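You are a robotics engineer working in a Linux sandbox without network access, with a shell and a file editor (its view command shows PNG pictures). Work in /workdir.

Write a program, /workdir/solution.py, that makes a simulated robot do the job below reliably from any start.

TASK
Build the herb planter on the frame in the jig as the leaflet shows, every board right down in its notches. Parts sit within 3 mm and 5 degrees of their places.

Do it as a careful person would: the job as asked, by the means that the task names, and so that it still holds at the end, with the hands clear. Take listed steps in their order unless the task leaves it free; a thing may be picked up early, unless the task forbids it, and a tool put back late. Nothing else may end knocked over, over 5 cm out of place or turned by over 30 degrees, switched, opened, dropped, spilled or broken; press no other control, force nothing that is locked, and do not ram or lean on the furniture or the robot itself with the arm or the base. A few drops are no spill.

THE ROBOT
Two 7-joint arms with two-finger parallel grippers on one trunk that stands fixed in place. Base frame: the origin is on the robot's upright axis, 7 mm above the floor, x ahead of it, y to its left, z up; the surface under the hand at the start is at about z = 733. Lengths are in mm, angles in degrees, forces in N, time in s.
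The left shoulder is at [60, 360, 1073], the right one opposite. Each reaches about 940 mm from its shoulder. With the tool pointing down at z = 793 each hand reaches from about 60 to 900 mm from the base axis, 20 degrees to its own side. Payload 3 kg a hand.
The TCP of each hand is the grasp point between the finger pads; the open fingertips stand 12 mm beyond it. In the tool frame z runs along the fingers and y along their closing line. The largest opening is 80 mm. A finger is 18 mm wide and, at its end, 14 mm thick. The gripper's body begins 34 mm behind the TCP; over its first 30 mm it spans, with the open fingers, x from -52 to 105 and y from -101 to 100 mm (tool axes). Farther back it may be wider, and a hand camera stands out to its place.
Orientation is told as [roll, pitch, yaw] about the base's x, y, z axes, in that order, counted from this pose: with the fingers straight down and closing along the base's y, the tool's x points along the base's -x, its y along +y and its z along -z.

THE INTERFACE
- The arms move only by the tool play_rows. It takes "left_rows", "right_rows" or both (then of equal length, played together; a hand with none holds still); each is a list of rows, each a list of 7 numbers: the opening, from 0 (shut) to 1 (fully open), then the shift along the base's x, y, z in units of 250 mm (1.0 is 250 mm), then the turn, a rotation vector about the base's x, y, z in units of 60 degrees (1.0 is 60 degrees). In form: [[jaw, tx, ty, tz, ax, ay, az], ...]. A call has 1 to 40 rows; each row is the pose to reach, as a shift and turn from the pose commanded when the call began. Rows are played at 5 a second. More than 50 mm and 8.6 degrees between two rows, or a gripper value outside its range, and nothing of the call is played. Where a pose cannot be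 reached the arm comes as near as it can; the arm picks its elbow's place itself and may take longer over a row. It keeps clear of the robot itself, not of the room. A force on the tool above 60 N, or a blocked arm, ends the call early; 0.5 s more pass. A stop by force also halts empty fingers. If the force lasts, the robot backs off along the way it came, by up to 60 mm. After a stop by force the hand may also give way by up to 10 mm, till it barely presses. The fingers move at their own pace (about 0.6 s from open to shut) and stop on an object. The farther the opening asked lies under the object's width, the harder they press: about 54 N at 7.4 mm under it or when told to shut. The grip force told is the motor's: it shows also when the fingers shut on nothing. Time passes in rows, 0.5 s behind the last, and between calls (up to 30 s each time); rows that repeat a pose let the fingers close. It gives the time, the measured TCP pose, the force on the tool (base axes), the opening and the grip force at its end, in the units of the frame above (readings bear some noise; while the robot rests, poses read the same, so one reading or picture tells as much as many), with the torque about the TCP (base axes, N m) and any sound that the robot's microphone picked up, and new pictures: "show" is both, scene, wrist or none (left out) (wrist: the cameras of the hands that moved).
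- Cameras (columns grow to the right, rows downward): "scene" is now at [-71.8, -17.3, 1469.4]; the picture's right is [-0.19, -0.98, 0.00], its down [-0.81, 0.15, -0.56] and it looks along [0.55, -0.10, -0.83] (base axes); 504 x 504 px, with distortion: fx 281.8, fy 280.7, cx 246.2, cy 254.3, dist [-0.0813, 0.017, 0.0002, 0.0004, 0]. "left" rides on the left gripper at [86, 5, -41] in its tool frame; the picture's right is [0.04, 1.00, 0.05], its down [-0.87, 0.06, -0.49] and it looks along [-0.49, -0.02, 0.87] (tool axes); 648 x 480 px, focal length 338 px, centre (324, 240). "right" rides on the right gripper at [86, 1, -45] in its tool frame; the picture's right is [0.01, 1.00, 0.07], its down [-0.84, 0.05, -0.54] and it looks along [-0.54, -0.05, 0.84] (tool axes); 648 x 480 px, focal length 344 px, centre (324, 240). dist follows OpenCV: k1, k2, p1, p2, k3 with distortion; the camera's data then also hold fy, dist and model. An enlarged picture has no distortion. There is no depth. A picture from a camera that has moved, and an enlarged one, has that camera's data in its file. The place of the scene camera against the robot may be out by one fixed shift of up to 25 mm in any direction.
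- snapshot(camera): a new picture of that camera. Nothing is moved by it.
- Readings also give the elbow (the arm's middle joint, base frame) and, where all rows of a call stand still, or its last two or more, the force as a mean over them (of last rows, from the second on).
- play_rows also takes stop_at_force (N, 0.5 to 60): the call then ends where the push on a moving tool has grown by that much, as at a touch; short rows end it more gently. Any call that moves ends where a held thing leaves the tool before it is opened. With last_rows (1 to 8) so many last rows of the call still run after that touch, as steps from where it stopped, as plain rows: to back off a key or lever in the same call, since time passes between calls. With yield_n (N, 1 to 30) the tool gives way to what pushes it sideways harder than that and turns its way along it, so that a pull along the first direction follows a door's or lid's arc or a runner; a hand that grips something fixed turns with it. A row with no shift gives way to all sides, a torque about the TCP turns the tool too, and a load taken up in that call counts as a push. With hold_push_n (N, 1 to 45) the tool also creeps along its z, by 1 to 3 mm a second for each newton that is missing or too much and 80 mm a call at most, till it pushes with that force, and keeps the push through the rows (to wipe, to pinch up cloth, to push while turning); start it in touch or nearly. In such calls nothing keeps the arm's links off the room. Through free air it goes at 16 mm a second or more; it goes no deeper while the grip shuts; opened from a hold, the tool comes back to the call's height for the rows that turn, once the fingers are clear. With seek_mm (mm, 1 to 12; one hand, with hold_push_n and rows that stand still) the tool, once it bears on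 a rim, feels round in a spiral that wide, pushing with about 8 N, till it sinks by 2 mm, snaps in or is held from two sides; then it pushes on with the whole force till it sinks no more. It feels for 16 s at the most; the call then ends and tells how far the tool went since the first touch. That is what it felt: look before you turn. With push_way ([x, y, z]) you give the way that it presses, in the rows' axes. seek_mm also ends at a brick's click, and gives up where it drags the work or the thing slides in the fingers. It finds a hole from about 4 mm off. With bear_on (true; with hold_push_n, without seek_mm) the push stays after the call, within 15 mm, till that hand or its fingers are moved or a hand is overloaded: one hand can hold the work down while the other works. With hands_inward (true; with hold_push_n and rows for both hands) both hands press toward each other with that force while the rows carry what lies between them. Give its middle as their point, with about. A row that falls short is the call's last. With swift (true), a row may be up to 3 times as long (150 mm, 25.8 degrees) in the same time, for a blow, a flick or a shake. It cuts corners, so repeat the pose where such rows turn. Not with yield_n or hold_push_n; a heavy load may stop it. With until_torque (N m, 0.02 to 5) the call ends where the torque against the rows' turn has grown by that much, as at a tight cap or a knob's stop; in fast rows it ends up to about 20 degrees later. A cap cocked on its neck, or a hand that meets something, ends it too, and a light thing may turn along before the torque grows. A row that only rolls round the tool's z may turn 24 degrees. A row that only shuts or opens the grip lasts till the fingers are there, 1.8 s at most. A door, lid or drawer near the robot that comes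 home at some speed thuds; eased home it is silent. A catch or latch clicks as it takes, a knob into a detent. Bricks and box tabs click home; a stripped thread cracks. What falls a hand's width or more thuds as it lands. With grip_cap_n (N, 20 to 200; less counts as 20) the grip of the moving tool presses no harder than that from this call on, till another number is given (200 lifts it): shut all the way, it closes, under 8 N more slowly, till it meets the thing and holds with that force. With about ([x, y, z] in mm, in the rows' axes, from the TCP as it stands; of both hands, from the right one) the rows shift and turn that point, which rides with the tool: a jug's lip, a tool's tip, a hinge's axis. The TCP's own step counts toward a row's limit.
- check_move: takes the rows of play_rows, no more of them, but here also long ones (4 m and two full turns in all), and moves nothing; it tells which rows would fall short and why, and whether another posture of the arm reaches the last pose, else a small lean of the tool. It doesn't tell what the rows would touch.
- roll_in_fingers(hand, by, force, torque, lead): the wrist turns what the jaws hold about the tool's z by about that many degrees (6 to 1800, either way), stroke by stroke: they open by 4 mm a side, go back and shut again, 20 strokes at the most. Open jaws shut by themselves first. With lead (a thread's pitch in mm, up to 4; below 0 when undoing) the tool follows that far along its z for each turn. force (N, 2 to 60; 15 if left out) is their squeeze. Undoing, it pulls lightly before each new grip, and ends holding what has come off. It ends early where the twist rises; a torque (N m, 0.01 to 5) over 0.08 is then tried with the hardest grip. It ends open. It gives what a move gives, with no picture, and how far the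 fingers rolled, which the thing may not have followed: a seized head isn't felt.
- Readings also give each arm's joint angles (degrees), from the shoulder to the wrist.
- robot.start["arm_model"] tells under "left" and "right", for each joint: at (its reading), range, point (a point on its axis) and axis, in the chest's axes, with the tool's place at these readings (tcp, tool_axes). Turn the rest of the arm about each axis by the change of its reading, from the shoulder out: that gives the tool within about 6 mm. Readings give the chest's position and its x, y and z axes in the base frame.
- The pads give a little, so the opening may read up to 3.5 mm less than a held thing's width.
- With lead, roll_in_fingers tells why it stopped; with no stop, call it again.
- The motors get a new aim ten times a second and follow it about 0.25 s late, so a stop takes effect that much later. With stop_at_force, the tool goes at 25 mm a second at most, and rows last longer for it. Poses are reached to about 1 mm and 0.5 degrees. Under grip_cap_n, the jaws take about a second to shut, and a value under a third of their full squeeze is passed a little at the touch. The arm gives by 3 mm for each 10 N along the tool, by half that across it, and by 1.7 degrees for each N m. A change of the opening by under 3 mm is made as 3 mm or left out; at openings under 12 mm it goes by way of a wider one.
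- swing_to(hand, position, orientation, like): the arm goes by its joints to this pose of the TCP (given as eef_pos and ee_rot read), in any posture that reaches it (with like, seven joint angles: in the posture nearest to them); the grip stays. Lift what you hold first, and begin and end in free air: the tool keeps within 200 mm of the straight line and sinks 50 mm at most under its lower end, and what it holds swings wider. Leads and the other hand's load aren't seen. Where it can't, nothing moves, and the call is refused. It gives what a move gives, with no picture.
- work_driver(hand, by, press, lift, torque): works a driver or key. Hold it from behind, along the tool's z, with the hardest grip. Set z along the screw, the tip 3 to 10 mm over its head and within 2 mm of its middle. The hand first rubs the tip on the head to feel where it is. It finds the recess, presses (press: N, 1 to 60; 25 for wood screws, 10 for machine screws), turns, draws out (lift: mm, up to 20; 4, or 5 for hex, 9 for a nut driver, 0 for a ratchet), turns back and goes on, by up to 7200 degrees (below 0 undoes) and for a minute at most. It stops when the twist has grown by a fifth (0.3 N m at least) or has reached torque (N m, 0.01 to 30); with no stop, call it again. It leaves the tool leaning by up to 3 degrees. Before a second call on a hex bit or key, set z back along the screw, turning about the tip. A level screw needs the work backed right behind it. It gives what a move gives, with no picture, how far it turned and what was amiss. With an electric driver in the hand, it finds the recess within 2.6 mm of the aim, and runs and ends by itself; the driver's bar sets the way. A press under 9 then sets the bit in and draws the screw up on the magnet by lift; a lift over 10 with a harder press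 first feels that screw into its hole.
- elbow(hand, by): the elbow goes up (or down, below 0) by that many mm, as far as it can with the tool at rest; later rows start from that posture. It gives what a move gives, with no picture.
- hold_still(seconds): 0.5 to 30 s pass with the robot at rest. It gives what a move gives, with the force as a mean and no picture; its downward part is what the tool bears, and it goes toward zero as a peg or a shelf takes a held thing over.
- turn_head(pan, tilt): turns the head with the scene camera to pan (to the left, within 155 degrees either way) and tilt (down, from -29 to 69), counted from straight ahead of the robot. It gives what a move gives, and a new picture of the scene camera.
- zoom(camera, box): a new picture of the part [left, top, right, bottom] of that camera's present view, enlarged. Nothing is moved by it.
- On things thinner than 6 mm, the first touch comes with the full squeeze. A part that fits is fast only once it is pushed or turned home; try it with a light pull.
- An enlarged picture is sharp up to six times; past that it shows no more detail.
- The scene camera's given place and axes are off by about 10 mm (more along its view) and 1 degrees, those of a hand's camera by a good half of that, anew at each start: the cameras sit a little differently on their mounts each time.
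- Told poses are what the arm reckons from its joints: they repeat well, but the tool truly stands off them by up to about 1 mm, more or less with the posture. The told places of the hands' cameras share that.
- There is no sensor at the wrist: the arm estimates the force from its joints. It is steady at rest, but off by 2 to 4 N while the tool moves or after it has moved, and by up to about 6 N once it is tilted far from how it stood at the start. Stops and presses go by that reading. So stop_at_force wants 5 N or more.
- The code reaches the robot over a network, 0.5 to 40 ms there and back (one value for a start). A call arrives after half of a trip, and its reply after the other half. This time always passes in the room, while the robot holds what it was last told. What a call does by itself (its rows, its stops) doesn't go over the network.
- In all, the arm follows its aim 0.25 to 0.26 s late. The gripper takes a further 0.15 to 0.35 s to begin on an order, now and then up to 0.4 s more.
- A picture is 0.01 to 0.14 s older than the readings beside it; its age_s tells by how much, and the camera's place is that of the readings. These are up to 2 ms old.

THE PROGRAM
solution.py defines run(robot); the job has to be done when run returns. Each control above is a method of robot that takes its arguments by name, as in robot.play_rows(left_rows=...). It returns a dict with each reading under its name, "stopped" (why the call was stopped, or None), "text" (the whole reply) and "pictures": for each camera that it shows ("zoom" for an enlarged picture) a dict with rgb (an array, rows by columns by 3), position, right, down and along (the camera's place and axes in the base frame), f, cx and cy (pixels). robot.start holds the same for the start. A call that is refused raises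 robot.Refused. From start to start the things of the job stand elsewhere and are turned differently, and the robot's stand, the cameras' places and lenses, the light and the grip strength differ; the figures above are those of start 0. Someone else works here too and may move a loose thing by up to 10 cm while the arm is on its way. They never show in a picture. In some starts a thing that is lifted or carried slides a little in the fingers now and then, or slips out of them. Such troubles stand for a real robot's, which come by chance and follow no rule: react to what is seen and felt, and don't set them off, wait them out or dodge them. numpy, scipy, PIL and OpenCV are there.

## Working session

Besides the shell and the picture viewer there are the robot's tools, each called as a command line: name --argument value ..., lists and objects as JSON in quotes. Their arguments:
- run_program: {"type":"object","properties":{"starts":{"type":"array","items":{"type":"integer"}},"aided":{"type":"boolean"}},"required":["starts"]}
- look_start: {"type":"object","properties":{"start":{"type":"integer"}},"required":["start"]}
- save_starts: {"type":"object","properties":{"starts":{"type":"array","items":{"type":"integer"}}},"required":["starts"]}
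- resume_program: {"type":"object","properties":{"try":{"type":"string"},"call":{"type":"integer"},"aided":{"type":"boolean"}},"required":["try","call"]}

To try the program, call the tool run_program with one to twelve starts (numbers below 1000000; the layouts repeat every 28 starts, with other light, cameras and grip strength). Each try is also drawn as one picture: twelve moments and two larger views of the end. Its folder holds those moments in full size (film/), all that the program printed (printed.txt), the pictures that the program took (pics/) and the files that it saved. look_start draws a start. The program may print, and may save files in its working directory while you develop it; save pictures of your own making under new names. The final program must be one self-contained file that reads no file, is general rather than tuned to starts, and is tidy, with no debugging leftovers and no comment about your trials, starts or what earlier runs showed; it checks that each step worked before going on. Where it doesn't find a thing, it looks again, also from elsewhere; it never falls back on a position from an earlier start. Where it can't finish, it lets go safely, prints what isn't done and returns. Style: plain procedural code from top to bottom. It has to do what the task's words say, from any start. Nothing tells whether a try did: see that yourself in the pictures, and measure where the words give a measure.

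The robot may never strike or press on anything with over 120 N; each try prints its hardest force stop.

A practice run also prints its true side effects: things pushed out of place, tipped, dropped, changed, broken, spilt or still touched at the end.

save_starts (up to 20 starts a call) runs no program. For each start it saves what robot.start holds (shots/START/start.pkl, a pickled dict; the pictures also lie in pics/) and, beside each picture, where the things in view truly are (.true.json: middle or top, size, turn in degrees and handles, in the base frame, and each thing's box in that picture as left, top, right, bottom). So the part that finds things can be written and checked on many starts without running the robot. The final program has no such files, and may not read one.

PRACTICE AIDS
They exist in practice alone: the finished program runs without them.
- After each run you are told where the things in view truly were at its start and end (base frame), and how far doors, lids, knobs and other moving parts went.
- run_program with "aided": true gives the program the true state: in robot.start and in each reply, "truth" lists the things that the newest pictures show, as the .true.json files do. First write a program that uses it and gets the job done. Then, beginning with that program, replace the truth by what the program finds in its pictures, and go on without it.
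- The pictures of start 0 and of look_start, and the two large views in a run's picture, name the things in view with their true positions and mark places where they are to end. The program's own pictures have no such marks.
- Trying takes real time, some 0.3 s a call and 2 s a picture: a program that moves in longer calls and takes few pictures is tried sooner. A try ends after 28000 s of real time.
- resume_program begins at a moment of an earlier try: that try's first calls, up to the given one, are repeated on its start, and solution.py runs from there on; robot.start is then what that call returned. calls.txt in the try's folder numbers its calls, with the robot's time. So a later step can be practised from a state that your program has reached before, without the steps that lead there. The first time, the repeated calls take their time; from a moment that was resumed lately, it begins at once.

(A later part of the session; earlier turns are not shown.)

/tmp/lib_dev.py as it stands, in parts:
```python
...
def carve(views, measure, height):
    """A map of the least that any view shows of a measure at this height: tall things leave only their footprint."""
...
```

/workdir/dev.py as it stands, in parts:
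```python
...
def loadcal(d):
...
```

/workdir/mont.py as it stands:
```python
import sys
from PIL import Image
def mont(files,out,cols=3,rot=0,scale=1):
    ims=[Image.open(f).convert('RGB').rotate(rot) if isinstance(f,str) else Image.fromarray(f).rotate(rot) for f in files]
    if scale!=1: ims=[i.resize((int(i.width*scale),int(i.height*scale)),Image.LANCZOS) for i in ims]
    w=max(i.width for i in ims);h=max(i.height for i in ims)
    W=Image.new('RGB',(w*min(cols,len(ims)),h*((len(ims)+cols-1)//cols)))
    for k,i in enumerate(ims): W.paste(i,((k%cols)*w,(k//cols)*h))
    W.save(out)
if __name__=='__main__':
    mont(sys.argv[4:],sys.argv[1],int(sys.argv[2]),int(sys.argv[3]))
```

View /workdir/start0/pics/000_scene.png

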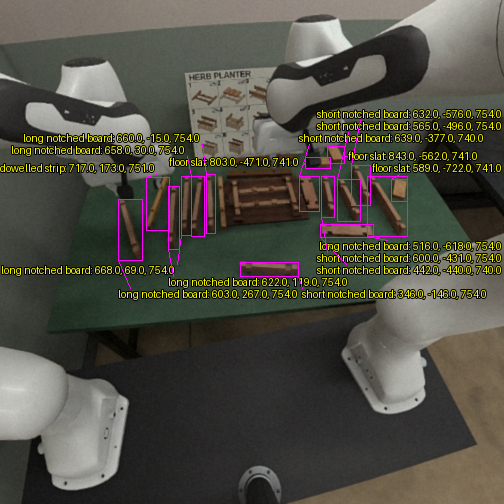

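```bash
cd /workdir && cat > t7.py <<'E'
from dev import *
ims=[]
for s in (0,4,7,10,13,17):
    views,truth,P=loadcal(f'runs/007_start{s}')
    w=carve(views,woodness,2)
    im=np.nan_to_num(np.clip(w/0.5+.5,0,1))*255
    im=cv2.applyColorMap(im.astype(np.uint8),cv2.COLORMAP_TURBO)[...,::-1]
    ims.append(np.ascontiguousarray(im.transpose(1,0,2)[::-1,::-1][:,150:1050]))
mont(ims,'/tmp/m.png',2)
E
python t7.py
```

```text
(no output)
```

View /tmp/m.png

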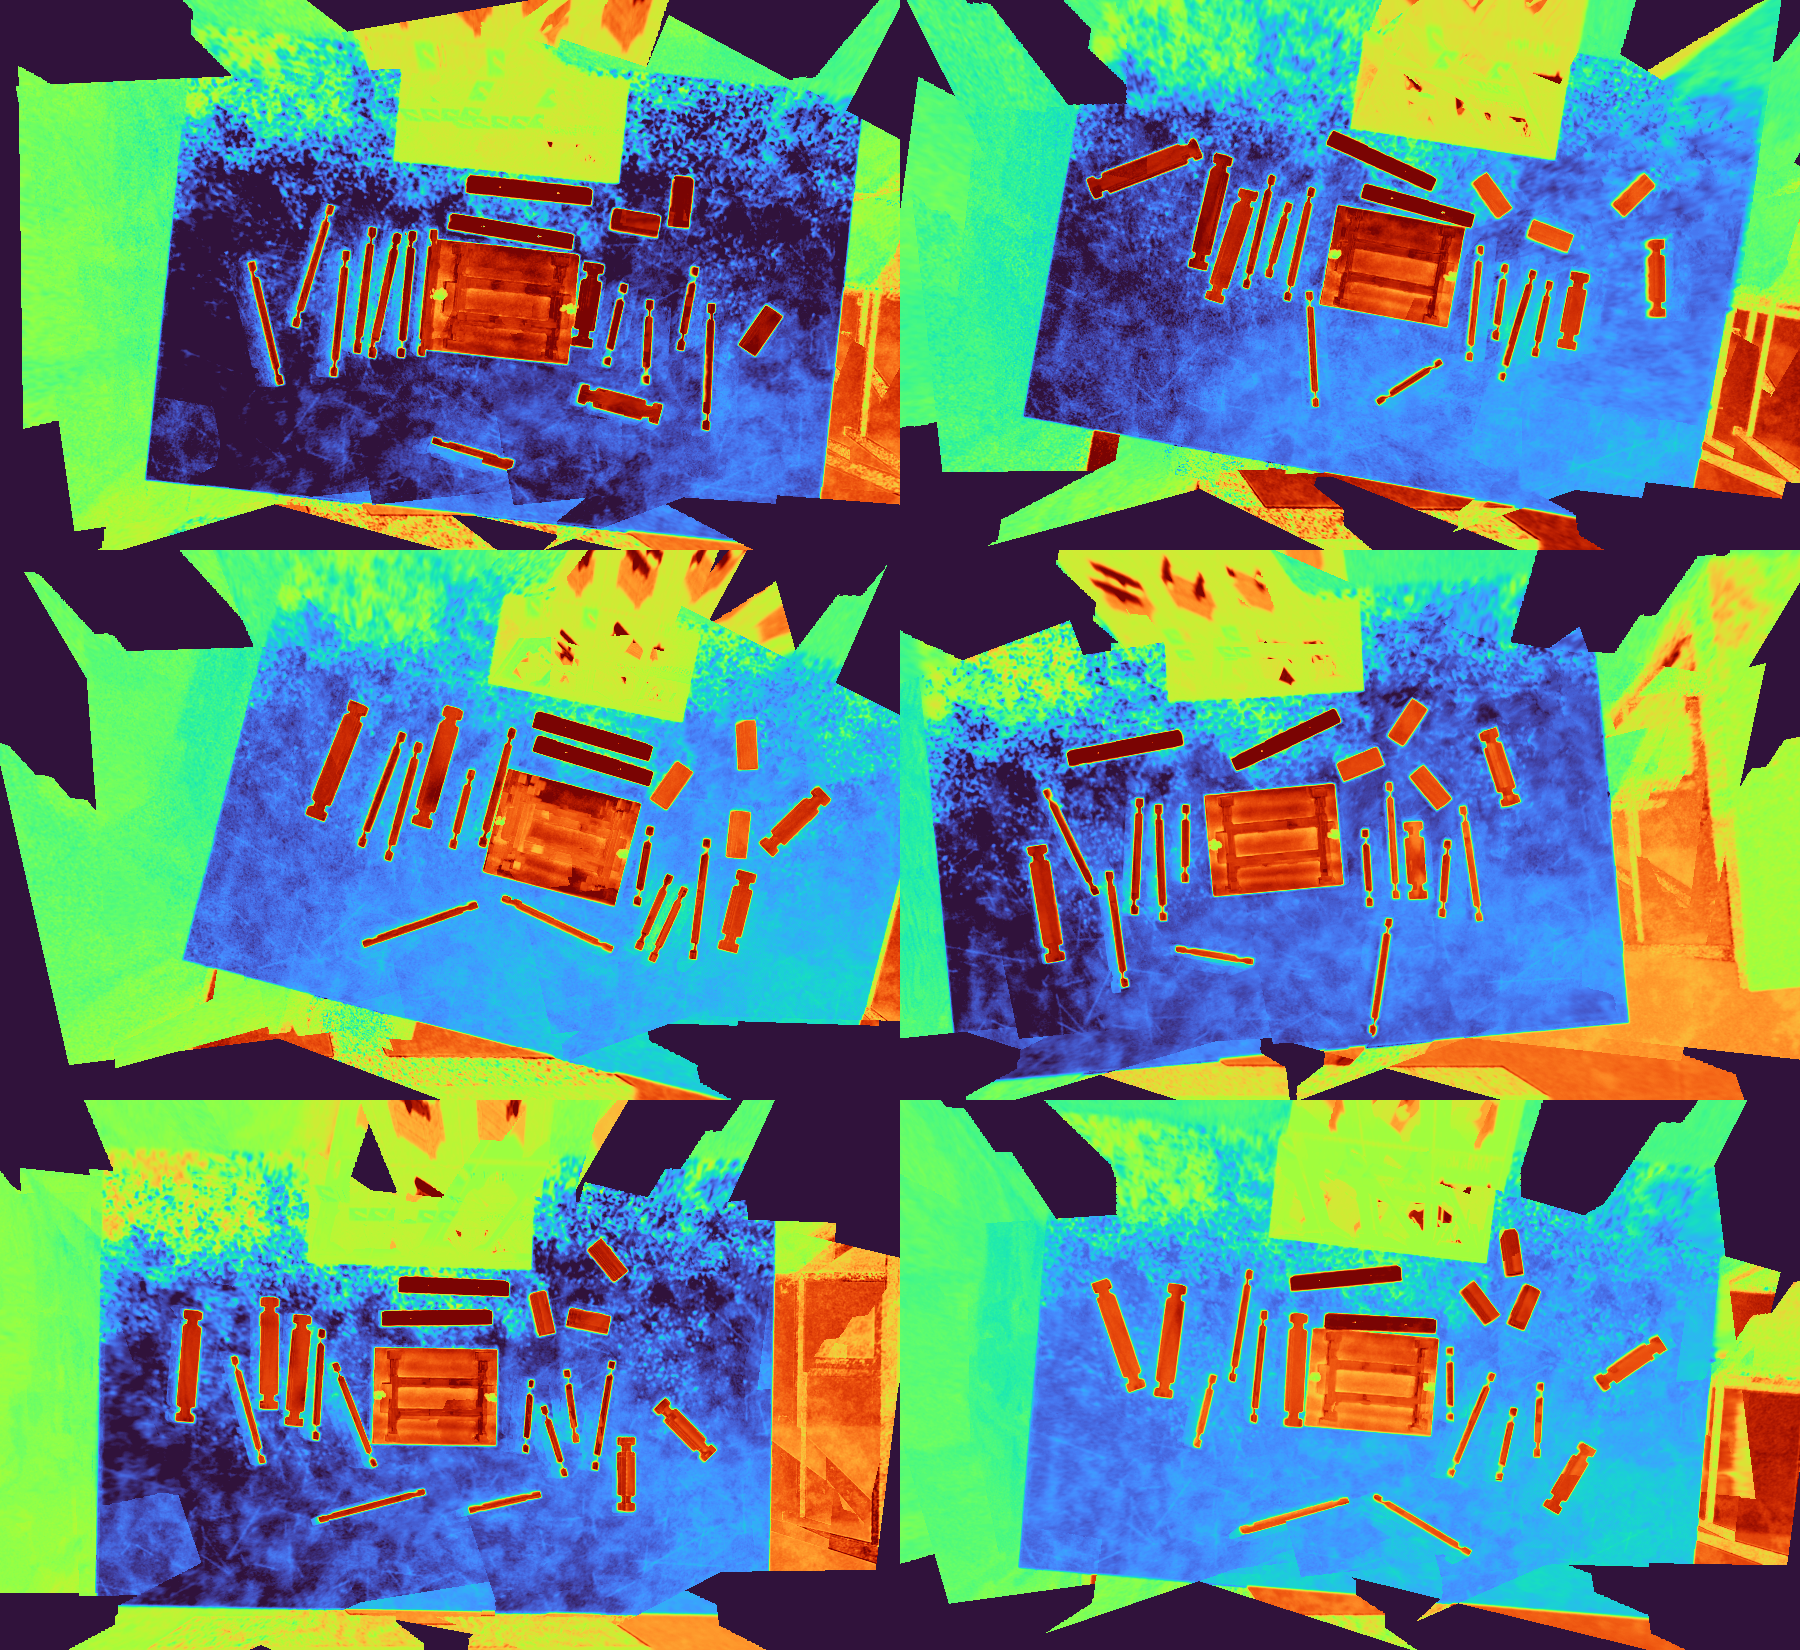

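run_program --starts '[1,2,3,5,6,8,9]' --aided true

```text
start 1: the program ran to its end; ended at 56 s after 70 calls; force stops 0; side effects: none; picture: runs/008_start1/film.png
truly, at the start (base frame, mm): floor slat middle [799.0, -443.0, 739.0], turned -6.0 degrees; floor slat middle [799.0, -589.0, 739.0], turned -146.0 degrees; floor slat middle [582.0, -744.0, 739.0], turned -50.0 degrees; long notched board middle [589.0, -32.0, 752.0], turned 6.0 degrees; long notched board middle [596.0, -578.0, 752.0], turned -171.0 degrees; short notched board middle [573.0, 129.0, 752.0], turned 177.0 degrees; short notched board middle [629.0, -413.0, 752.0], turned 9.0 degrees; long notched board middle [653.0, 173.0, 752.0], turned 178.0 degrees; long notched board middle [629.0, -361.0, 752.0], turned 177.0 degrees; short notched board middle [620.0, -463.0, 752.0], turned 7.0 degrees; short notched board middle [538.0, -520.0, 738.0], turned 1.0 degrees; long notched board middle [400.0, -398.0, 752.0], turned -107.0 degrees; long notched board middle [388.0, -170.0, 752.0], turned -166.0 degrees; short notched board middle [656.0, 13.0, 752.0], turned -170.0 degrees; short notched board middle [648.0, 88.0, 752.0], turned 174.0 degrees; dowelled strip middle [590.0, -625.0, 749.0], turned -169.0 degrees
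truly, at the end (base frame, mm): floor slat middle [799.0, -443.0, 739.0], turned -6.0 degrees; floor slat middle [799.0, -589.0, 739.0], turned -146.0 degrees; floor slat middle [582.0, -744.0, 739.0], turned -50.0 degrees; long notched board middle [589.0, -32.0, 752.0], turned 6.0 degrees; long notched board middle [596.0, -578.0, 752.0], turned -171.0 degrees; short notched board middle [573.0, 129.0, 752.0], turned 177.0 degrees; short notched board middle [629.0, -413.0, 752.0], turned 9.0 degrees; long notched board middle [653.0, 173.0, 752.0], turned 178.0 degrees; long notched board middle [629.0, -361.0, 752.0], turned 177.0 degrees; short notched board middle [620.0, -463.0, 752.0], turned 7.0 degrees; short notched board middle [538.0, -520.0, 738.0], turned 1.0 degrees; long notched board middle [400.0, -398.0, 752.0], turned -107.0 degrees; long notched board middle [388.0, -170.0, 752.0], turned -166.0 degrees; short notched board middle [656.0, 13.0, 752.0], turned -170.0 degrees; short notched board middle [648.0, 88.0, 752.0], turned 174.0 degrees; dowelled strip middle [590.0, -625.0, 749.0], turned -169.0 degrees

start 2: the program ran to its end; ended at 53 s after 70 calls; force stops 0; side effects: none; picture: runs/008_start2/film.png
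truly, at the start (base frame, mm): floor slat middle [804.0, -421.0, 744.0], turned -118.0 degrees; floor slat middle [909.0, -483.0, 744.0], turned 115.0 degrees; floor slat middle [807.0, -558.0, 744.0], turned 50.0 degrees; long notched board middle [709.0, -43.0, 756.0], turned -1.0 degrees; long notched board middle [729.0, 11.0, 756.0], turned -8.0 degrees; short notched board middle [674.0, -423.0, 756.0], turned 3.0 degrees; short notched board middle [643.0, -474.0, 756.0], turned 16.0 degrees; long notched board middle [470.0, -349.0, 756.0], turned 40.0 degrees; long notched board middle [691.0, 101.0, 756.0], turned 14.0 degrees; short notched board middle [661.0, -514.0, 756.0], turned 5.0 degrees; short notched board middle [651.0, -549.0, 756.0], turned 3.0 degrees; long notched board middle [559.0, -605.0, 756.0], turned 3.0 degrees; long notched board middle [699.0, 263.0, 743.0], turned -173.0 degrees; short notched board middle [742.0, 182.0, 756.0], turned 5.0 degrees; short notched board middle [755.0, -694.0, 743.0], turned 57.0 degrees; dowelled strip middle [486.0, 26.0, 753.0], turned -79.0 degrees
truly, at the end (base frame, mm): floor slat middle [804.0, -421.0, 744.0], turned -118.0 degrees; floor slat middle [909.0, -483.0, 744.0], turned 115.0 degrees; floor slat middle [807.0, -558.0, 744.0], turned 50.0 degrees; long notched board middle [709.0, -43.0, 756.0], turned -1.0 degrees; long notched board middle [729.0, 11.0, 756.0], turned -8.0 degrees; short notched board middle [674.0, -423.0, 756.0], turned 3.0 degrees; short notched board middle [643.0, -474.0, 756.0], turned 16.0 degrees; long notched board middle [470.0, -349.0, 756.0], turned 40.0 degrees; long notched board middle [691.0, 101.0, 756.0], turned 14.0 degrees; short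 notched board middle [661.0, -514.0, 756.0], turned 5.0 degrees; short notched board middle [651.0, -549.0, 756.0], turned 3.0 degrees; long notched board middle [559.0, -605.0, 756.0], turned 3.0 degrees; long notched board middle [699.0, 263.0, 743.0], turned -173.0 degrees; short notched board middle [742.0, 182.0, 756.0], turned 5.0 degrees; short notched board middle [755.0, -694.0, 743.0], turned 57.0 degrees; dowelled strip middle [486.0, 26.0, 753.0], turned -79.0 degrees

start 3: the program ran to its end; ended at 50 s after 64 calls; force stops 0; side effects: none; picture: runs/008_start3/film.png
truly, at the start (base frame, mm): floor slat middle [903.0, -361.0, 742.0], turned 89.0 degrees; floor slat middle [845.0, -493.0, 742.0], turned 58.0 degrees; floor slat middle [665.0, -648.0, 742.0], turned -112.0 degrees; long notched board middle [649.0, -496.0, 753.0], turned -174.0 degrees; long notched board middle [768.0, 123.0, 753.0], turned -9.0 degrees; short notched board middle [608.0, -317.0, 753.0], turned 7.0 degrees; short notched board middle [631.0, -270.0, 753.0], turned -3.0 degrees; long notched board middle [524.0, -152.0, 753.0], turned 93.0 degrees; long notched board middle [665.0, 210.0, 753.0], turned -2.0 degrees; short notched board middle [548.0, -370.0, 753.0], turned 13.0 degrees; short notched board middle [774.0, -372.0, 753.0], turned 21.0 degrees; long notched board middle [614.0, 45.0, 753.0], turned -170.0 degrees; long notched board middle [584.0, 305.0, 741.0], turned 6.0 degrees; short notched board middle [557.0, -451.0, 753.0], turned 8.0 degrees; short notched board middle [654.0, 84.0, 753.0], turned -172.0 degrees; dowelled strip middle [670.0, 264.0, 751.0], turned -176.0 degrees
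truly, at the end (base frame, mm): floor slat middle [903.0, -361.0, 742.0], turned 89.0 degrees; floor slat middle [845.0, -493.0, 742.0], turned 58.0 degrees; floor slat middle [665.0, -648.0, 742.0], turned -112.0 degrees; long notched board middle [649.0, -496.0, 753.0], turned -174.0 degrees; long notched board middle [768.0, 123.0, 753.0], turned -9.0 degrees; short notched board middle [608.0, -317.0, 753.0], turned 7.0 degrees; short notched board middle [631.0, -270.0, 753.0], turned -3.0 degrees; long notched board middle [524.0, -152.0, 753.0], turned 93.0 degrees; long notched board middle [665.0, 210.0, 753.0], turned -2.0 degrees; short notched board middle [548.0, -370.0, 753.0], turned 13.0 degrees; short notched board middle [774.0, -372.0, 753.0], turned 21.0 degrees; long notched board middle [614.0, 45.0, 753.0], turned -170.0 degrees; long notched board middle [584.0, 305.0, 741.0], turned 6.0 degrees; short notched board middle [557.0, -451.0, 753.0], turned 8.0 degrees; short notched board middle [654.0, 84.0, 753.0], turned -172.0 degrees; dowelled strip middle [670.0, 264.0, 751.0], turned -176.0 degrees

start 5: the program ran to its end; ended at 56 s after 70 calls; force stops 0; side effects: none; picture: runs/008_start5/film.png
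truly, at the start (base frame, mm): floor slat middle [806.0, -358.0, 750.0], turned 104.0 degrees; floor slat middle [897.0, -469.0, 750.0], turned 85.0 degrees; floor slat middle [728.0, -549.0, 750.0], turned -95.0 degrees; long notched board middle [696.0, 59.0, 761.0], turned -15.0 degrees; long notched board middle [481.0, -9.0, 761.0], turned 93.0 degrees; short notched board middle [681.0, -281.0, 761.0], turned -12.0 degrees; short notched board middle [715.0, 211.0, 761.0], turned 178.0 degrees; long notched board middle [708.0, 176.0, 761.0], turned -7.0 degrees; long notched board middle [572.0, -333.0, 761.0], turned 171.0 degrees; short notched board middle [370.0, -253.0, 761.0], turned -23.0 degrees; short notched board middle [577.0, -413.0, 761.0], turned -16.0 degrees; long notched board middle [532.0, -467.0, 761.0], turned 165.0 degrees; long notched board middle [739.0, 376.0, 749.0], turned 154.0 degrees; short notched board middle [733.0, 267.0, 761.0], turned 175.0 degrees; short notched board middle [466.0, -573.0, 749.0], turned 149.0 degrees; dowelled strip middle [667.0, 127.0, 759.0], turned -23.0 degrees
truly, at the end (base frame, mm): floor slat middle [806.0, -358.0, 750.0], turned 104.0 degrees; floor slat middle [897.0, -469.0, 750.0], turned 85.0 degrees; floor slat middle [728.0, -549.0, 750.0], turned -95.0 degrees; long notched board middle [696.0, 59.0, 761.0], turned -15.0 degrees; long notched board middle [481.0, -9.0, 761.0], turned 93.0 degrees; short notched board middle [681.0, -281.0, 761.0], turned -12.0 degrees; short notched board middle [715.0, 211.0, 761.0], turned 178.0 degrees; long notched board middle [708.0, 176.0, 761.0], turned -7.0 degrees; long notched board middle [572.0, -333.0, 761.0], turned 171.0 degrees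; short notched board middle [370.0, -253.0, 761.0], turned -23.0 degrees; short notched board middle [577.0, -413.0, 761.0], turned -16.0 degrees; long notched board middle [532.0, -467.0, 761.0], turned 165.0 degrees; long notched board middle [739.0, 376.0, 749.0], turned 154.0 degrees; short notched board middle [733.0, 267.0, 761.0], turned 175.0 degrees; short notched board middle [466.0, -573.0, 749.0], turned 149.0 degrees; dowelled strip middle [667.0, 127.0, 759.0], turned -23.0 degrees

start 6: the program ran to its end; ended at 55 s after 70 calls; force stops 0; side effects: none; picture: runs/008_start6/film.png
truly, at the start (base frame, mm): floor slat middle [828.0, -292.0, 741.0], turned -20.0 degrees; floor slat middle [666.0, -568.0, 741.0], turned -115.0 degrees; floor slat middle [757.0, -419.0, 741.0], turned 10.0 degrees; long notched board middle [636.0, -495.0, 752.0], turned 7.0 degrees; long notched board middle [705.0, 115.0, 752.0], turned -5.0 degrees; short notched board middle [589.0, -290.0, 752.0], turned -13.0 degrees; short notched board middle [372.0, -159.0, 752.0], turned 128.0 degrees; long notched board middle [590.0, -334.0, 752.0], turned -5.0 degrees; long notched board middle [665.0, 236.0, 752.0], turned -16.0 degrees; short notched board middle [603.0, -378.0, 740.0], turned -3.0 degrees; short notched board middle [585.0, -445.0, 752.0], turned -7.0 degrees; long notched board middle [721.0, 78.0, 752.0], turned 175.0 degrees; long notched board middle [631.0, 410.0, 740.0], turned 163.0 degrees; short notched board middle [729.0, 298.0, 752.0], turned 161.0 degrees; short notched board middle [480.0, -599.0, 740.0], turned -86.0 degrees; dowelled strip middle [475.0, -42.0, 750.0], turned -90.0 degrees
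truly, at the end (base frame, mm): floor slat middle [828.0, -292.0, 741.0], turned -20.0 degrees; floor slat middle [666.0, -568.0, 741.0], turned -115.0 degrees; floor slat middle [757.0, -419.0, 741.0], turned 10.0 degrees; long notched board middle [636.0, -495.0, 752.0], turned 7.0 degrees; long notched board middle [705.0, 115.0, 752.0], turned -5.0 degrees; short notched board middle [589.0, -290.0, 752.0], turned -13.0 degrees; short notched board middle [372.0, -159.0, 752.0], turned 128.0 degrees; long notched board middle [590.0, -334.0, 752.0], turned -5.0 degrees; long notched board middle [665.0, 236.0, 752.0], turned -16.0 degrees; short notched board middle [603.0, -378.0, 740.0], turned -3.0 degrees; short notched board middle [585.0, -445.0, 752.0], turned -7.0 degrees; long notched board middle [721.0, 78.0, 752.0], turned 175.0 degrees; long notched board middle [631.0, 410.0, 740.0], turned 163.0 degrees; short notched board middle [729.0, 298.0, 752.0], turned 161.0 degrees; short notched board middle [480.0, -599.0, 740.0], turned -86.0 degrees; dowelled strip middle [475.0, -42.0, 750.0], turned -90.0 degrees

start 8: the program ran to its end; ended at 44 s after 46 calls; force stops 0; side effects: none; picture: runs/008_start8/film.png
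truly, at the start (base frame, mm): floor slat middle [725.0, -349.0, 746.0], turned 2.0 degrees; floor slat middle [774.0, -433.0, 746.0], turned 14.0 degrees; floor slat middle [627.0, -672.0, 746.0], turned -162.0 degrees; long notched board middle [455.0, 68.0, 757.0], turned 105.0 degrees; long notched board middle [550.0, -359.0, 757.0], turned -2.0 degrees; short notched board middle [589.0, -277.0, 757.0], turned -18.0 degrees; short notched board middle [627.0, 27.0, 757.0], turned -19.0 degrees; long notched board middle [578.0, -504.0, 757.0], turned -174.0 degrees; long notched board middle [381.0, -185.0, 757.0], turned 103.0 degrees; short notched board middle [600.0, -407.0, 757.0], turned -12.0 degrees; short notched board middle [500.0, -443.0, 745.0], turned -8.0 degrees; long notched board middle [703.0, 236.0, 757.0], turned 2.0 degrees; long notched board middle [675.0, 296.0, 745.0], turned -6.0 degrees; short notched board middle [656.0, 143.0, 757.0], turned 180.0 degrees; short notched board middle [507.0, -585.0, 745.0], turned -162.0 degrees; dowelled strip middle [681.0, 184.0, 754.0], turned 4.0 degrees
truly, at the end (base frame, mm): floor slat middle [725.0, -349.0, 746.0], turned 2.0 degrees; floor slat middle [774.0, -433.0, 746.0], turned 14.0 degrees; floor slat middle [627.0, -672.0, 746.0], turned -162.0 degrees; long notched board middle [455.0, 68.0, 757.0], turned 105.0 degrees; long notched board middle [550.0, -359.0, 757.0], turned -2.0 degrees; short notched board middle [589.0, -277.0, 757.0], turned -18.0 degrees; short notched board middle [627.0, 27.0, 757.0], turned -19.0 degrees; long notched board middle [578.0, -504.0, 757.0], turned -174.0 degrees; long notched board middle [381.0, -185.0, 757.0], turned 103.0 degrees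; short notched board middle [600.0, -407.0, 757.0], turned -12.0 degrees; short notched board middle [500.0, -443.0, 745.0], turned -8.0 degrees; long notched board middle [703.0, 236.0, 757.0], turned 2.0 degrees; long notched board middle [675.0, 296.0, 745.0], turned -6.0 degrees; short notched board middle [656.0, 143.0, 757.0], turned 180.0 degrees; short notched board middle [507.0, -585.0, 745.0], turned -162.0 degrees; dowelled strip middle [681.0, 184.0, 754.0], turned 4.0 degrees

start 9: the program ran to its end; ended at 56 s after 70 calls; force stops 0; side effects: none; picture: runs/008_start9/film.png
truly, at the start (base frame, mm): floor slat middle [877.0, -383.0, 743.0], turned 176.0 degrees; floor slat middle [831.0, -474.0, 743.0], turned -14.0 degrees; floor slat middle [779.0, -628.0, 743.0], turned 45.0 degrees; long notched board middle [626.0, -575.0, 754.0], turned 20.0 degrees; long notched board middle [676.0, 17.0, 754.0], turned -5.0 degrees; short notched board middle [706.0, -366.0, 754.0], turned 2.0 degrees; short notched board middle [569.0, -407.0, 754.0], turned -1.0 degrees; long notched board middle [649.0, 113.0, 754.0], turned 22.0 degrees; long notched board middle [497.0, -2.0, 754.0], turned -89.0 degrees; short notched board middle [661.0, -457.0, 754.0], turned -5.0 degrees; short notched board middle [600.0, -517.0, 742.0], turned -177.0 degrees; long notched board middle [619.0, 210.0, 754.0], turned 16.0 degrees; long notched board middle [642.0, 310.0, 742.0], turned -168.0 degrees; short notched board middle [666.0, -21.0, 754.0], turned 2.0 degrees; short notched board middle [484.0, -669.0, 742.0], turned 172.0 degrees; dowelled strip middle [375.0, -266.0, 752.0], turned -79.0 degrees
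truly, at the end (base frame, mm): floor slat middle [877.0, -383.0, 743.0], turned 176.0 degrees; floor slat middle [831.0, -474.0, 743.0], turned -14.0 degrees; floor slat middle [779.0, -628.0, 743.0], turned 45.0 degrees; long notched board middle [626.0, -575.0, 754.0], turned 20.0 degrees; long notched board middle [676.0, 17.0, 754.0], turned -5.0 degrees; short notched board middle [706.0, -366.0, 754.0], turned 2.0 degrees; short notched board middle [569.0, -407.0, 754.0], turned -1.0 degrees; long notched board middle [649.0, 113.0, 754.0], turned 22.0 degrees; long notched board middle [497.0, -2.0, 754.0], turned -89.0 degrees; short notched board middle [661.0, -457.0, 754.0], turned -5.0 degrees; short notched board middle [600.0, -517.0, 742.0], turned -177.0 degrees; long notched board middle [619.0, 210.0, 754.0], turned 16.0 degrees; long notched board middle [642.0, 310.0, 742.0], turned -168.0 degrees; short notched board middle [666.0, -21.0, 754.0], turned 2.0 degrees; short notched board middle [484.0, -669.0, 742.0], turned 172.0 degrees; dowelled strip middle [375.0, -266.0, 752.0], turned -79.0 degrees
```

run_program --starts '[11,12,14,15,16,18,19]' --aided true

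```text
start 11: the program ran to its end; ended at 62 s after 88 calls; force stops 3, the hardest at 103 N; side effects: none; picture: runs/009_start11/film.png
truly, at the start (base frame, mm): floor slat middle [813.0, -452.0, 749.0], turned -8.0 degrees; floor slat middle [758.0, -515.0, 749.0], turned -9.0 degrees; floor slat middle [701.0, -682.0, 749.0], turned 112.0 degrees; long notched board middle [743.0, -78.0, 761.0], turned -10.0 degrees; long notched board middle [558.0, -61.0, 761.0], turned -106.0 degrees; short notched board middle [599.0, -390.0, 761.0], turned -22.0 degrees; short notched board middle [590.0, -426.0, 761.0], turned -26.0 degrees; long notched board middle [798.0, 44.0, 761.0], turned -6.0 degrees; long notched board middle [746.0, 95.0, 761.0], turned 3.0 degrees; short notched board middle [602.0, -497.0, 761.0], turned -2.0 degrees; short notched board middle [592.0, -546.0, 761.0], turned 12.0 degrees; long notched board middle [753.0, 176.0, 761.0], turned -16.0 degrees; long notched board middle [897.0, 270.0, 748.0], turned 160.0 degrees; short notched board middle [400.0, -528.0, 748.0], turned 164.0 degrees; short notched board middle [525.0, -753.0, 748.0], turned 23.0 degrees; dowelled strip middle [754.0, 8.0, 758.0], turned 168.0 degrees
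truly, at the end (base frame, mm): floor slat middle [813.0, -452.0, 749.0], turned -8.0 degrees; floor slat middle [758.0, -515.0, 749.0], turned -9.0 degrees; floor slat middle [701.0, -682.0, 749.0], turned 112.0 degrees; long notched board middle [743.0, -78.0, 761.0], turned -10.0 degrees; long notched board middle [558.0, -61.0, 761.0], turned -106.0 degrees; short notched board middle [599.0, -390.0, 761.0], turned -22.0 degrees; short notched board middle [590.0, -426.0, 761.0], turned -26.0 degrees; long notched board middle [798.0, 44.0, 761.0], turned -6.0 degrees; long notched board middle [746.0, 95.0, 761.0], turned 3.0 degrees; short notched board middle [602.0, -497.0, 761.0], turned -2.0 degrees; short notched board middle [592.0, -546.0, 761.0], turned 12.0 degrees; long notched board middle [753.0, 176.0, 761.0], turned -16.0 degrees; long notched board middle [897.0, 270.0, 748.0], turned 160.0 degrees; short notched board middle [400.0, -528.0, 748.0], turned 164.0 degrees; short notched board middle [525.0, -753.0, 748.0], turned 23.0 degrees; dowelled strip middle [754.0, 8.0, 758.0], turned 168.0 degrees

start 12: the program ran to its end; ended at 61 s after 82 calls; force stops 2, the hardest at 84 N; side effects: none; picture: runs/009_start12/film.png
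truly, at the start (base frame, mm): floor slat middle [793.0, -304.0, 754.0], turned -65.0 degrees; floor slat middle [740.0, -503.0, 754.0], turned -117.0 degrees; floor slat middle [533.0, -619.0, 754.0], turned -132.0 degrees; long notched board middle [697.0, 73.0, 753.0], turned 162.0 degrees; long notched board middle [690.0, 148.0, 765.0], turned -3.0 degrees; short notched board middle [589.0, -247.0, 753.0], turned 174.0 degrees; short notched board middle [669.0, -315.0, 765.0], turned -12.0 degrees; long notched board middle [730.0, 182.0, 765.0], turned -6.0 degrees; long notched board middle [711.0, 236.0, 765.0], turned -10.0 degrees; short notched board middle [728.0, 298.0, 765.0], turned -10.0 degrees; short notched board middle [656.0, -405.0, 765.0], turned -2.0 degrees; long notched board middle [638.0, -344.0, 765.0], turned -13.0 degrees; long notched board middle [776.0, 406.0, 753.0], turned -3.0 degrees; short notched board middle [540.0, -445.0, 753.0], turned 179.0 degrees; short notched board middle [576.0, -495.0, 765.0], turned 7.0 degrees; dowelled strip middle [473.0, -30.0, 763.0], turned 68.0 degrees
truly, at the end (base frame, mm): floor slat middle [793.0, -304.0, 754.0], turned -65.0 degrees; floor slat middle [740.0, -503.0, 754.0], turned -117.0 degrees; floor slat middle [533.0, -619.0, 754.0], turned -132.0 degrees; long notched board middle [697.0, 73.0, 753.0], turned 162.0 degrees; long notched board middle [690.0, 148.0, 765.0], turned -3.0 degrees; short notched board middle [589.0, -247.0, 753.0], turned 174.0 degrees; short notched board middle [669.0, -315.0, 765.0], turned -12.0 degrees; long notched board middle [730.0, 182.0, 765.0], turned -6.0 degrees; long notched board middle [711.0, 236.0, 765.0], turned -10.0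 degrees; short notched board middle [728.0, 298.0, 765.0], turned -10.0 degrees; short notched board middle [656.0, -405.0, 765.0], turned -2.0 degrees; long notched board middle [638.0, -344.0, 765.0], turned -13.0 degrees; long notched board middle [776.0, 406.0, 753.0], turned -3.0 degrees; short notched board middle [540.0, -445.0, 753.0], turned 179.0 degrees; short notched board middle [576.0, -495.0, 765.0], turned 7.0 degrees; dowelled strip middle [473.0, -30.0, 763.0], turned 68.0 degrees

start 14: the program ran to its end; ended at 62 s after 88 calls; force stops 5, the hardest at 235 N; side effects: none; picture: runs/009_start14/film.png
truly, at the start (base frame, mm): floor slat middle [914.0, -444.0, 742.0], turned 139.0 degrees; floor slat middle [795.0, -500.0, 742.0], turned -17.0 degrees; floor slat middle [758.0, -404.0, 742.0], turned -81.0 degrees; long notched board middle [503.0, -82.0, 753.0], turned 5.0 degrees; long notched board middle [611.0, -458.0, 753.0], turned 6.0 degrees; short notched board middle [626.0, -9.0, 753.0], turned 171.0 degrees; short notched board middle [620.0, 56.0, 753.0], turned 10.0 degrees; long notched board middle [418.0, -519.0, 753.0], turned 126.0 degrees; long notched board middle [655.0, 102.0, 753.0], turned 0.0 degrees; short notched board middle [609.0, -498.0, 753.0], turned 0.0 degrees; short notched board middle [603.0, -541.0, 753.0], turned -5.0 degrees; long notched board middle [675.0, 156.0, 753.0], turned 3.0 degrees; long notched board middle [585.0, 244.0, 741.0], turned -21.0 degrees; short notched board middle [489.0, -254.0, 753.0], turned 73.0 degrees; short notched board middle [576.0, -756.0, 741.0], turned 101.0 degrees; dowelled strip middle [670.0, -609.0, 751.0], turned -3.0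 degrees
truly, at the end (base frame, mm): floor slat middle [914.0, -444.0, 742.0], turned 139.0 degrees; floor slat middle [795.0, -500.0, 742.0], turned -17.0 degrees; floor slat middle [758.0, -404.0, 742.0], turned -81.0 degrees; long notched board middle [503.0, -82.0, 753.0], turned 5.0 degrees; long notched board middle [611.0, -458.0, 753.0], turned 6.0 degrees; short notched board middle [626.0, -9.0, 753.0], turned 171.0 degrees; short notched board middle [620.0, 56.0, 753.0], turned 10.0 degrees; long notched board middle [418.0, -519.0, 753.0], turned 126.0 degrees; long notched board middle [655.0, 102.0, 753.0], turned 0.0 degrees; short notched board middle [609.0, -498.0, 753.0], turned 0.0 degrees; short notched board middle [603.0, -541.0, 753.0], turned -5.0 degrees; long notched board middle [675.0, 156.0, 753.0], turned 3.0 degrees; long notched board middle [585.0, 244.0, 741.0], turned -21.0 degrees; short notched board middle [489.0, -254.0, 753.0], turned 73.0 degrees; short notched board middle [576.0, -756.0, 741.0], turned 101.0 degrees; dowelled strip middle [670.0, -609.0, 751.0], turned -3.0 degrees

start 15: the program ran to its end; ended at 51 s after 64 calls; force stops 0; side effects: none; picture: runs/009_start15/film.png
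truly, at the start (base frame, mm): floor slat middle [846.0, -458.0, 757.0], turned -78.0 degrees; floor slat middle [692.0, -562.0, 757.0], turned 159.0 degrees; floor slat middle [808.0, -604.0, 757.0], turned -77.0 degrees; long notched board middle [753.0, 77.0, 769.0], turned -2.0 degrees; long notched board middle [654.0, -394.0, 769.0], turned -2.0 degrees; short notched board middle [706.0, 169.0, 769.0], turned 177.0 degrees; short notched board middle [657.0, -345.0, 769.0], turned -3.0 degrees; long notched board middle [645.0, -292.0, 769.0], turned 168.0 degrees; long notched board middle [666.0, 214.0, 769.0], turned -7.0 degrees; short notched board middle [440.0, -52.0, 769.0], turned 146.0 degrees; short notched board middle [700.0, -431.0, 769.0], turned -1.0 degrees; long notched board middle [696.0, 267.0, 769.0], turned -8.0 degrees; long notched board middle [731.0, 409.0, 769.0], turned -60.0 degrees; short notched board middle [699.0, 129.0, 769.0], turned 180.0 degrees; short notched board middle [581.0, -663.0, 755.0], turned -14.0 degrees; dowelled strip middle [573.0, -477.0, 766.0], turned 1.0 degrees
truly, at the end (base frame, mm): floor slat middle [846.0, -458.0, 757.0], turned -78.0 degrees; floor slat middle [692.0, -562.0, 757.0], turned 159.0 degrees; floor slat middle [808.0, -604.0, 757.0], turned -77.0 degrees; long notched board middle [753.0, 77.0, 769.0], turned -2.0 degrees; long notched board middle [654.0, -394.0, 769.0], turned -2.0 degrees; short notched board middle [706.0, 169.0, 769.0], turned 177.0 degrees; short notched board middle [657.0, -345.0, 769.0], turned -3.0 degrees; long notched board middle [645.0, -292.0, 769.0], turned 168.0 degrees; long notched board middle [666.0, 214.0, 769.0], turned -7.0 degrees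; short notched board middle [440.0, -52.0, 769.0], turned 146.0 degrees; short notched board middle [700.0, -431.0, 769.0], turned -1.0 degrees; long notched board middle [696.0, 267.0, 769.0], turned -8.0 degrees; long notched board middle [731.0, 409.0, 769.0], turned -60.0 degrees; short notched board middle [699.0, 129.0, 769.0], turned 180.0 degrees; short notched board middle [581.0, -663.0, 755.0], turned -14.0 degrees; dowelled strip middle [573.0, -477.0, 766.0], turned 1.0 degrees

start 16: the program ran to its end; ended at 63 s after 88 calls; force stops 3, the hardest at 90 N; side effects: none; picture: runs/009_start16/film.png
truly, at the start (base frame, mm): floor slat middle [782.0, -356.0, 741.0], turned -41.0 degrees; floor slat middle [819.0, -454.0, 741.0], turned -20.0 degrees; floor slat middle [621.0, -632.0, 741.0], turned -86.0 degrees; long notched board middle [553.0, -514.0, 753.0], turned 177.0 degrees; long notched board middle [621.0, -7.0, 753.0], turned 1.0 degrees; short notched board middle [571.0, -372.0, 753.0], turned -4.0 degrees; short notched board middle [621.0, 23.0, 753.0], turned -179.0 degrees; long notched board middle [367.0, -275.0, 753.0], turned -16.0 degrees; long notched board middle [675.0, 142.0, 753.0], turned -4.0 degrees; short notched board middle [531.0, -462.0, 740.0], turned -180.0 degrees; short notched board middle [367.0, -166.0, 753.0], turned -42.0 degrees; long notched board middle [746.0, 189.0, 753.0], turned -3.0 degrees; long notched board middle [648.0, 280.0, 740.0], turned -178.0 degrees; short notched board middle [596.0, -562.0, 753.0], turned 4.0 degrees; short notched board middle [378.0, -526.0, 740.0], turned 93.0 degrees; dowelled strip middle [570.0, -407.0, 750.0], turned -5.0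 degrees
truly, at the end (base frame, mm): floor slat middle [782.0, -356.0, 741.0], turned -41.0 degrees; floor slat middle [819.0, -454.0, 741.0], turned -20.0 degrees; floor slat middle [621.0, -632.0, 741.0], turned -86.0 degrees; long notched board middle [553.0, -514.0, 753.0], turned 177.0 degrees; long notched board middle [621.0, -7.0, 753.0], turned 1.0 degrees; short notched board middle [571.0, -372.0, 753.0], turned -4.0 degrees; short notched board middle [621.0, 23.0, 753.0], turned -179.0 degrees; long notched board middle [367.0, -275.0, 753.0], turned -16.0 degrees; long notched board middle [675.0, 142.0, 753.0], turned -4.0 degrees; short notched board middle [531.0, -462.0, 740.0], turned -180.0 degrees; short notched board middle [367.0, -166.0, 753.0], turned -42.0 degrees; long notched board middle [746.0, 189.0, 753.0], turned -3.0 degrees; long notched board middle [648.0, 280.0, 740.0], turned -178.0 degrees; short notched board middle [596.0, -562.0, 753.0], turned 4.0 degrees; short notched board middle [378.0, -526.0, 740.0], turned 93.0 degrees; dowelled strip middle [570.0, -407.0, 750.0], turned -5.0 degrees

start 18: the program ran to its end; ended at 53 s after 70 calls; force stops 0; side effects: none; picture: runs/009_start18/film.png
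truly, at the start (base frame, mm): floor slat middle [804.0, -287.0, 753.0], turned 85.0 degrees; floor slat middle [939.0, -378.0, 753.0], turned 14.0 degrees; floor slat middle [773.0, -483.0, 753.0], turned 134.0 degrees; long notched board middle [753.0, 68.0, 752.0], turned 3.0 degrees; long notched board middle [611.0, 127.0, 752.0], turned -174.0 degrees; short notched board middle [674.0, -285.0, 764.0], turned -13.0 degrees; short notched board middle [621.0, -339.0, 764.0], turned 0.0 degrees; long notched board middle [630.0, -375.0, 764.0], turned -4.0 degrees; long notched board middle [693.0, 220.0, 764.0], turned 5.0 degrees; short notched board middle [632.0, 177.0, 764.0], turned 1.0 degrees; short notched board middle [400.0, -81.0, 764.0], turned -77.0 degrees; long notched board middle [625.0, 271.0, 764.0], turned 1.0 degrees; long notched board middle [781.0, 391.0, 752.0], turned -166.0 degrees; short notched board middle [635.0, -485.0, 764.0], turned -2.0 degrees; short notched board middle [664.0, -583.0, 752.0], turned 120.0 degrees; dowelled strip middle [664.0, -428.0, 761.0], turned 7.0 degrees
truly, at the end (base frame, mm): floor slat middle [804.0, -287.0, 753.0], turned 85.0 degrees; floor slat middle [939.0, -378.0, 753.0], turned 14.0 degrees; floor slat middle [773.0, -483.0, 753.0], turned 134.0 degrees; long notched board middle [753.0, 68.0, 752.0], turned 3.0 degrees; long notched board middle [611.0, 127.0, 752.0], turned -174.0 degrees; short notched board middle [674.0, -285.0, 764.0], turned -13.0 degrees; short notched board middle [621.0, -339.0, 764.0], turned 0.0 degrees; long notched board middle [630.0, -375.0, 764.0], turned -4.0 degrees; long notched board middle [693.0, 220.0, 764.0], turned 5.0 degrees; short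 notched board middle [632.0, 177.0, 764.0], turned 1.0 degrees; short notched board middle [400.0, -81.0, 764.0], turned -77.0 degrees; long notched board middle [625.0, 271.0, 764.0], turned 1.0 degrees; long notched board middle [781.0, 391.0, 752.0], turned -166.0 degrees; short notched board middle [635.0, -485.0, 764.0], turned -2.0 degrees; short notched board middle [664.0, -583.0, 752.0], turned 120.0 degrees; dowelled strip middle [664.0, -428.0, 761.0], turned 7.0 degrees

start 19: the program ran to its end; ended at 57 s after 70 calls; force stops 0; side effects: none; picture: runs/009_start19/film.png
truly, at the start (base frame, mm): floor slat middle [802.0, -350.0, 740.0], turned 20.0 degrees; floor slat middle [839.0, -437.0, 740.0], turned 39.0 degrees; floor slat middle [781.0, -614.0, 740.0], turned -6.0 degrees; long notched board middle [789.0, 28.0, 739.0], turned 172.0 degrees; long notched board middle [745.0, 108.0, 739.0], turned 177.0 degrees; short notched board middle [730.0, 156.0, 751.0], turned 176.0 degrees; short notched board middle [605.0, -489.0, 751.0], turned 4.0 degrees; long notched board middle [612.0, -250.0, 751.0], turned 172.0 degrees; long notched board middle [802.0, 194.0, 739.0], turned 172.0 degrees; short notched board middle [430.0, -138.0, 751.0], turned -10.0 degrees; short notched board middle [488.0, -398.0, 751.0], turned -10.0 degrees; long notched board middle [624.0, -315.0, 751.0], turned -18.0 degrees; long notched board middle [703.0, 417.0, 739.0], turned 98.0 degrees; short notched board middle [507.0, 64.0, 751.0], turned -85.0 degrees; short notched board middle [622.0, -606.0, 739.0], turned -78.0 degrees; dowelled strip middle [750.0, 267.0, 749.0], turned 4.0 degrees
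truly, at the end (base frame, mm): floor slat middle [802.0, -350.0, 740.0], turned 20.0 degrees; floor slat middle [839.0, -437.0, 740.0], turned 39.0 degrees; floor slat middle [781.0, -614.0, 740.0], turned -6.0 degrees; long notched board middle [789.0, 28.0, 739.0], turned 172.0 degrees; long notched board middle [745.0, 108.0, 739.0], turned 177.0 degrees; short notched board middle [730.0, 156.0, 751.0], turned 176.0 degrees; short notched board middle [605.0, -489.0, 751.0], turned 4.0 degrees; long notched board middle [612.0, -250.0, 751.0], turned 172.0 degrees; long notched board middle [802.0, 194.0, 739.0], turned 172.0 degrees; short notched board middle [430.0, -138.0, 751.0], turned -10.0 degrees; short notched board middle [488.0, -398.0, 751.0], turned -10.0 degrees; long notched board middle [624.0, -315.0, 751.0], turned -18.0 degrees; long notched board middle [703.0, 417.0, 739.0], turned 98.0 degrees; short notched board middle [507.0, 64.0, 751.0], turned -85.0 degrees; short notched board middle [622.0, -606.0, 739.0], turned -78.0 degrees; dowelled strip middle [750.0, 267.0, 749.0], turned 4.0 degrees
```

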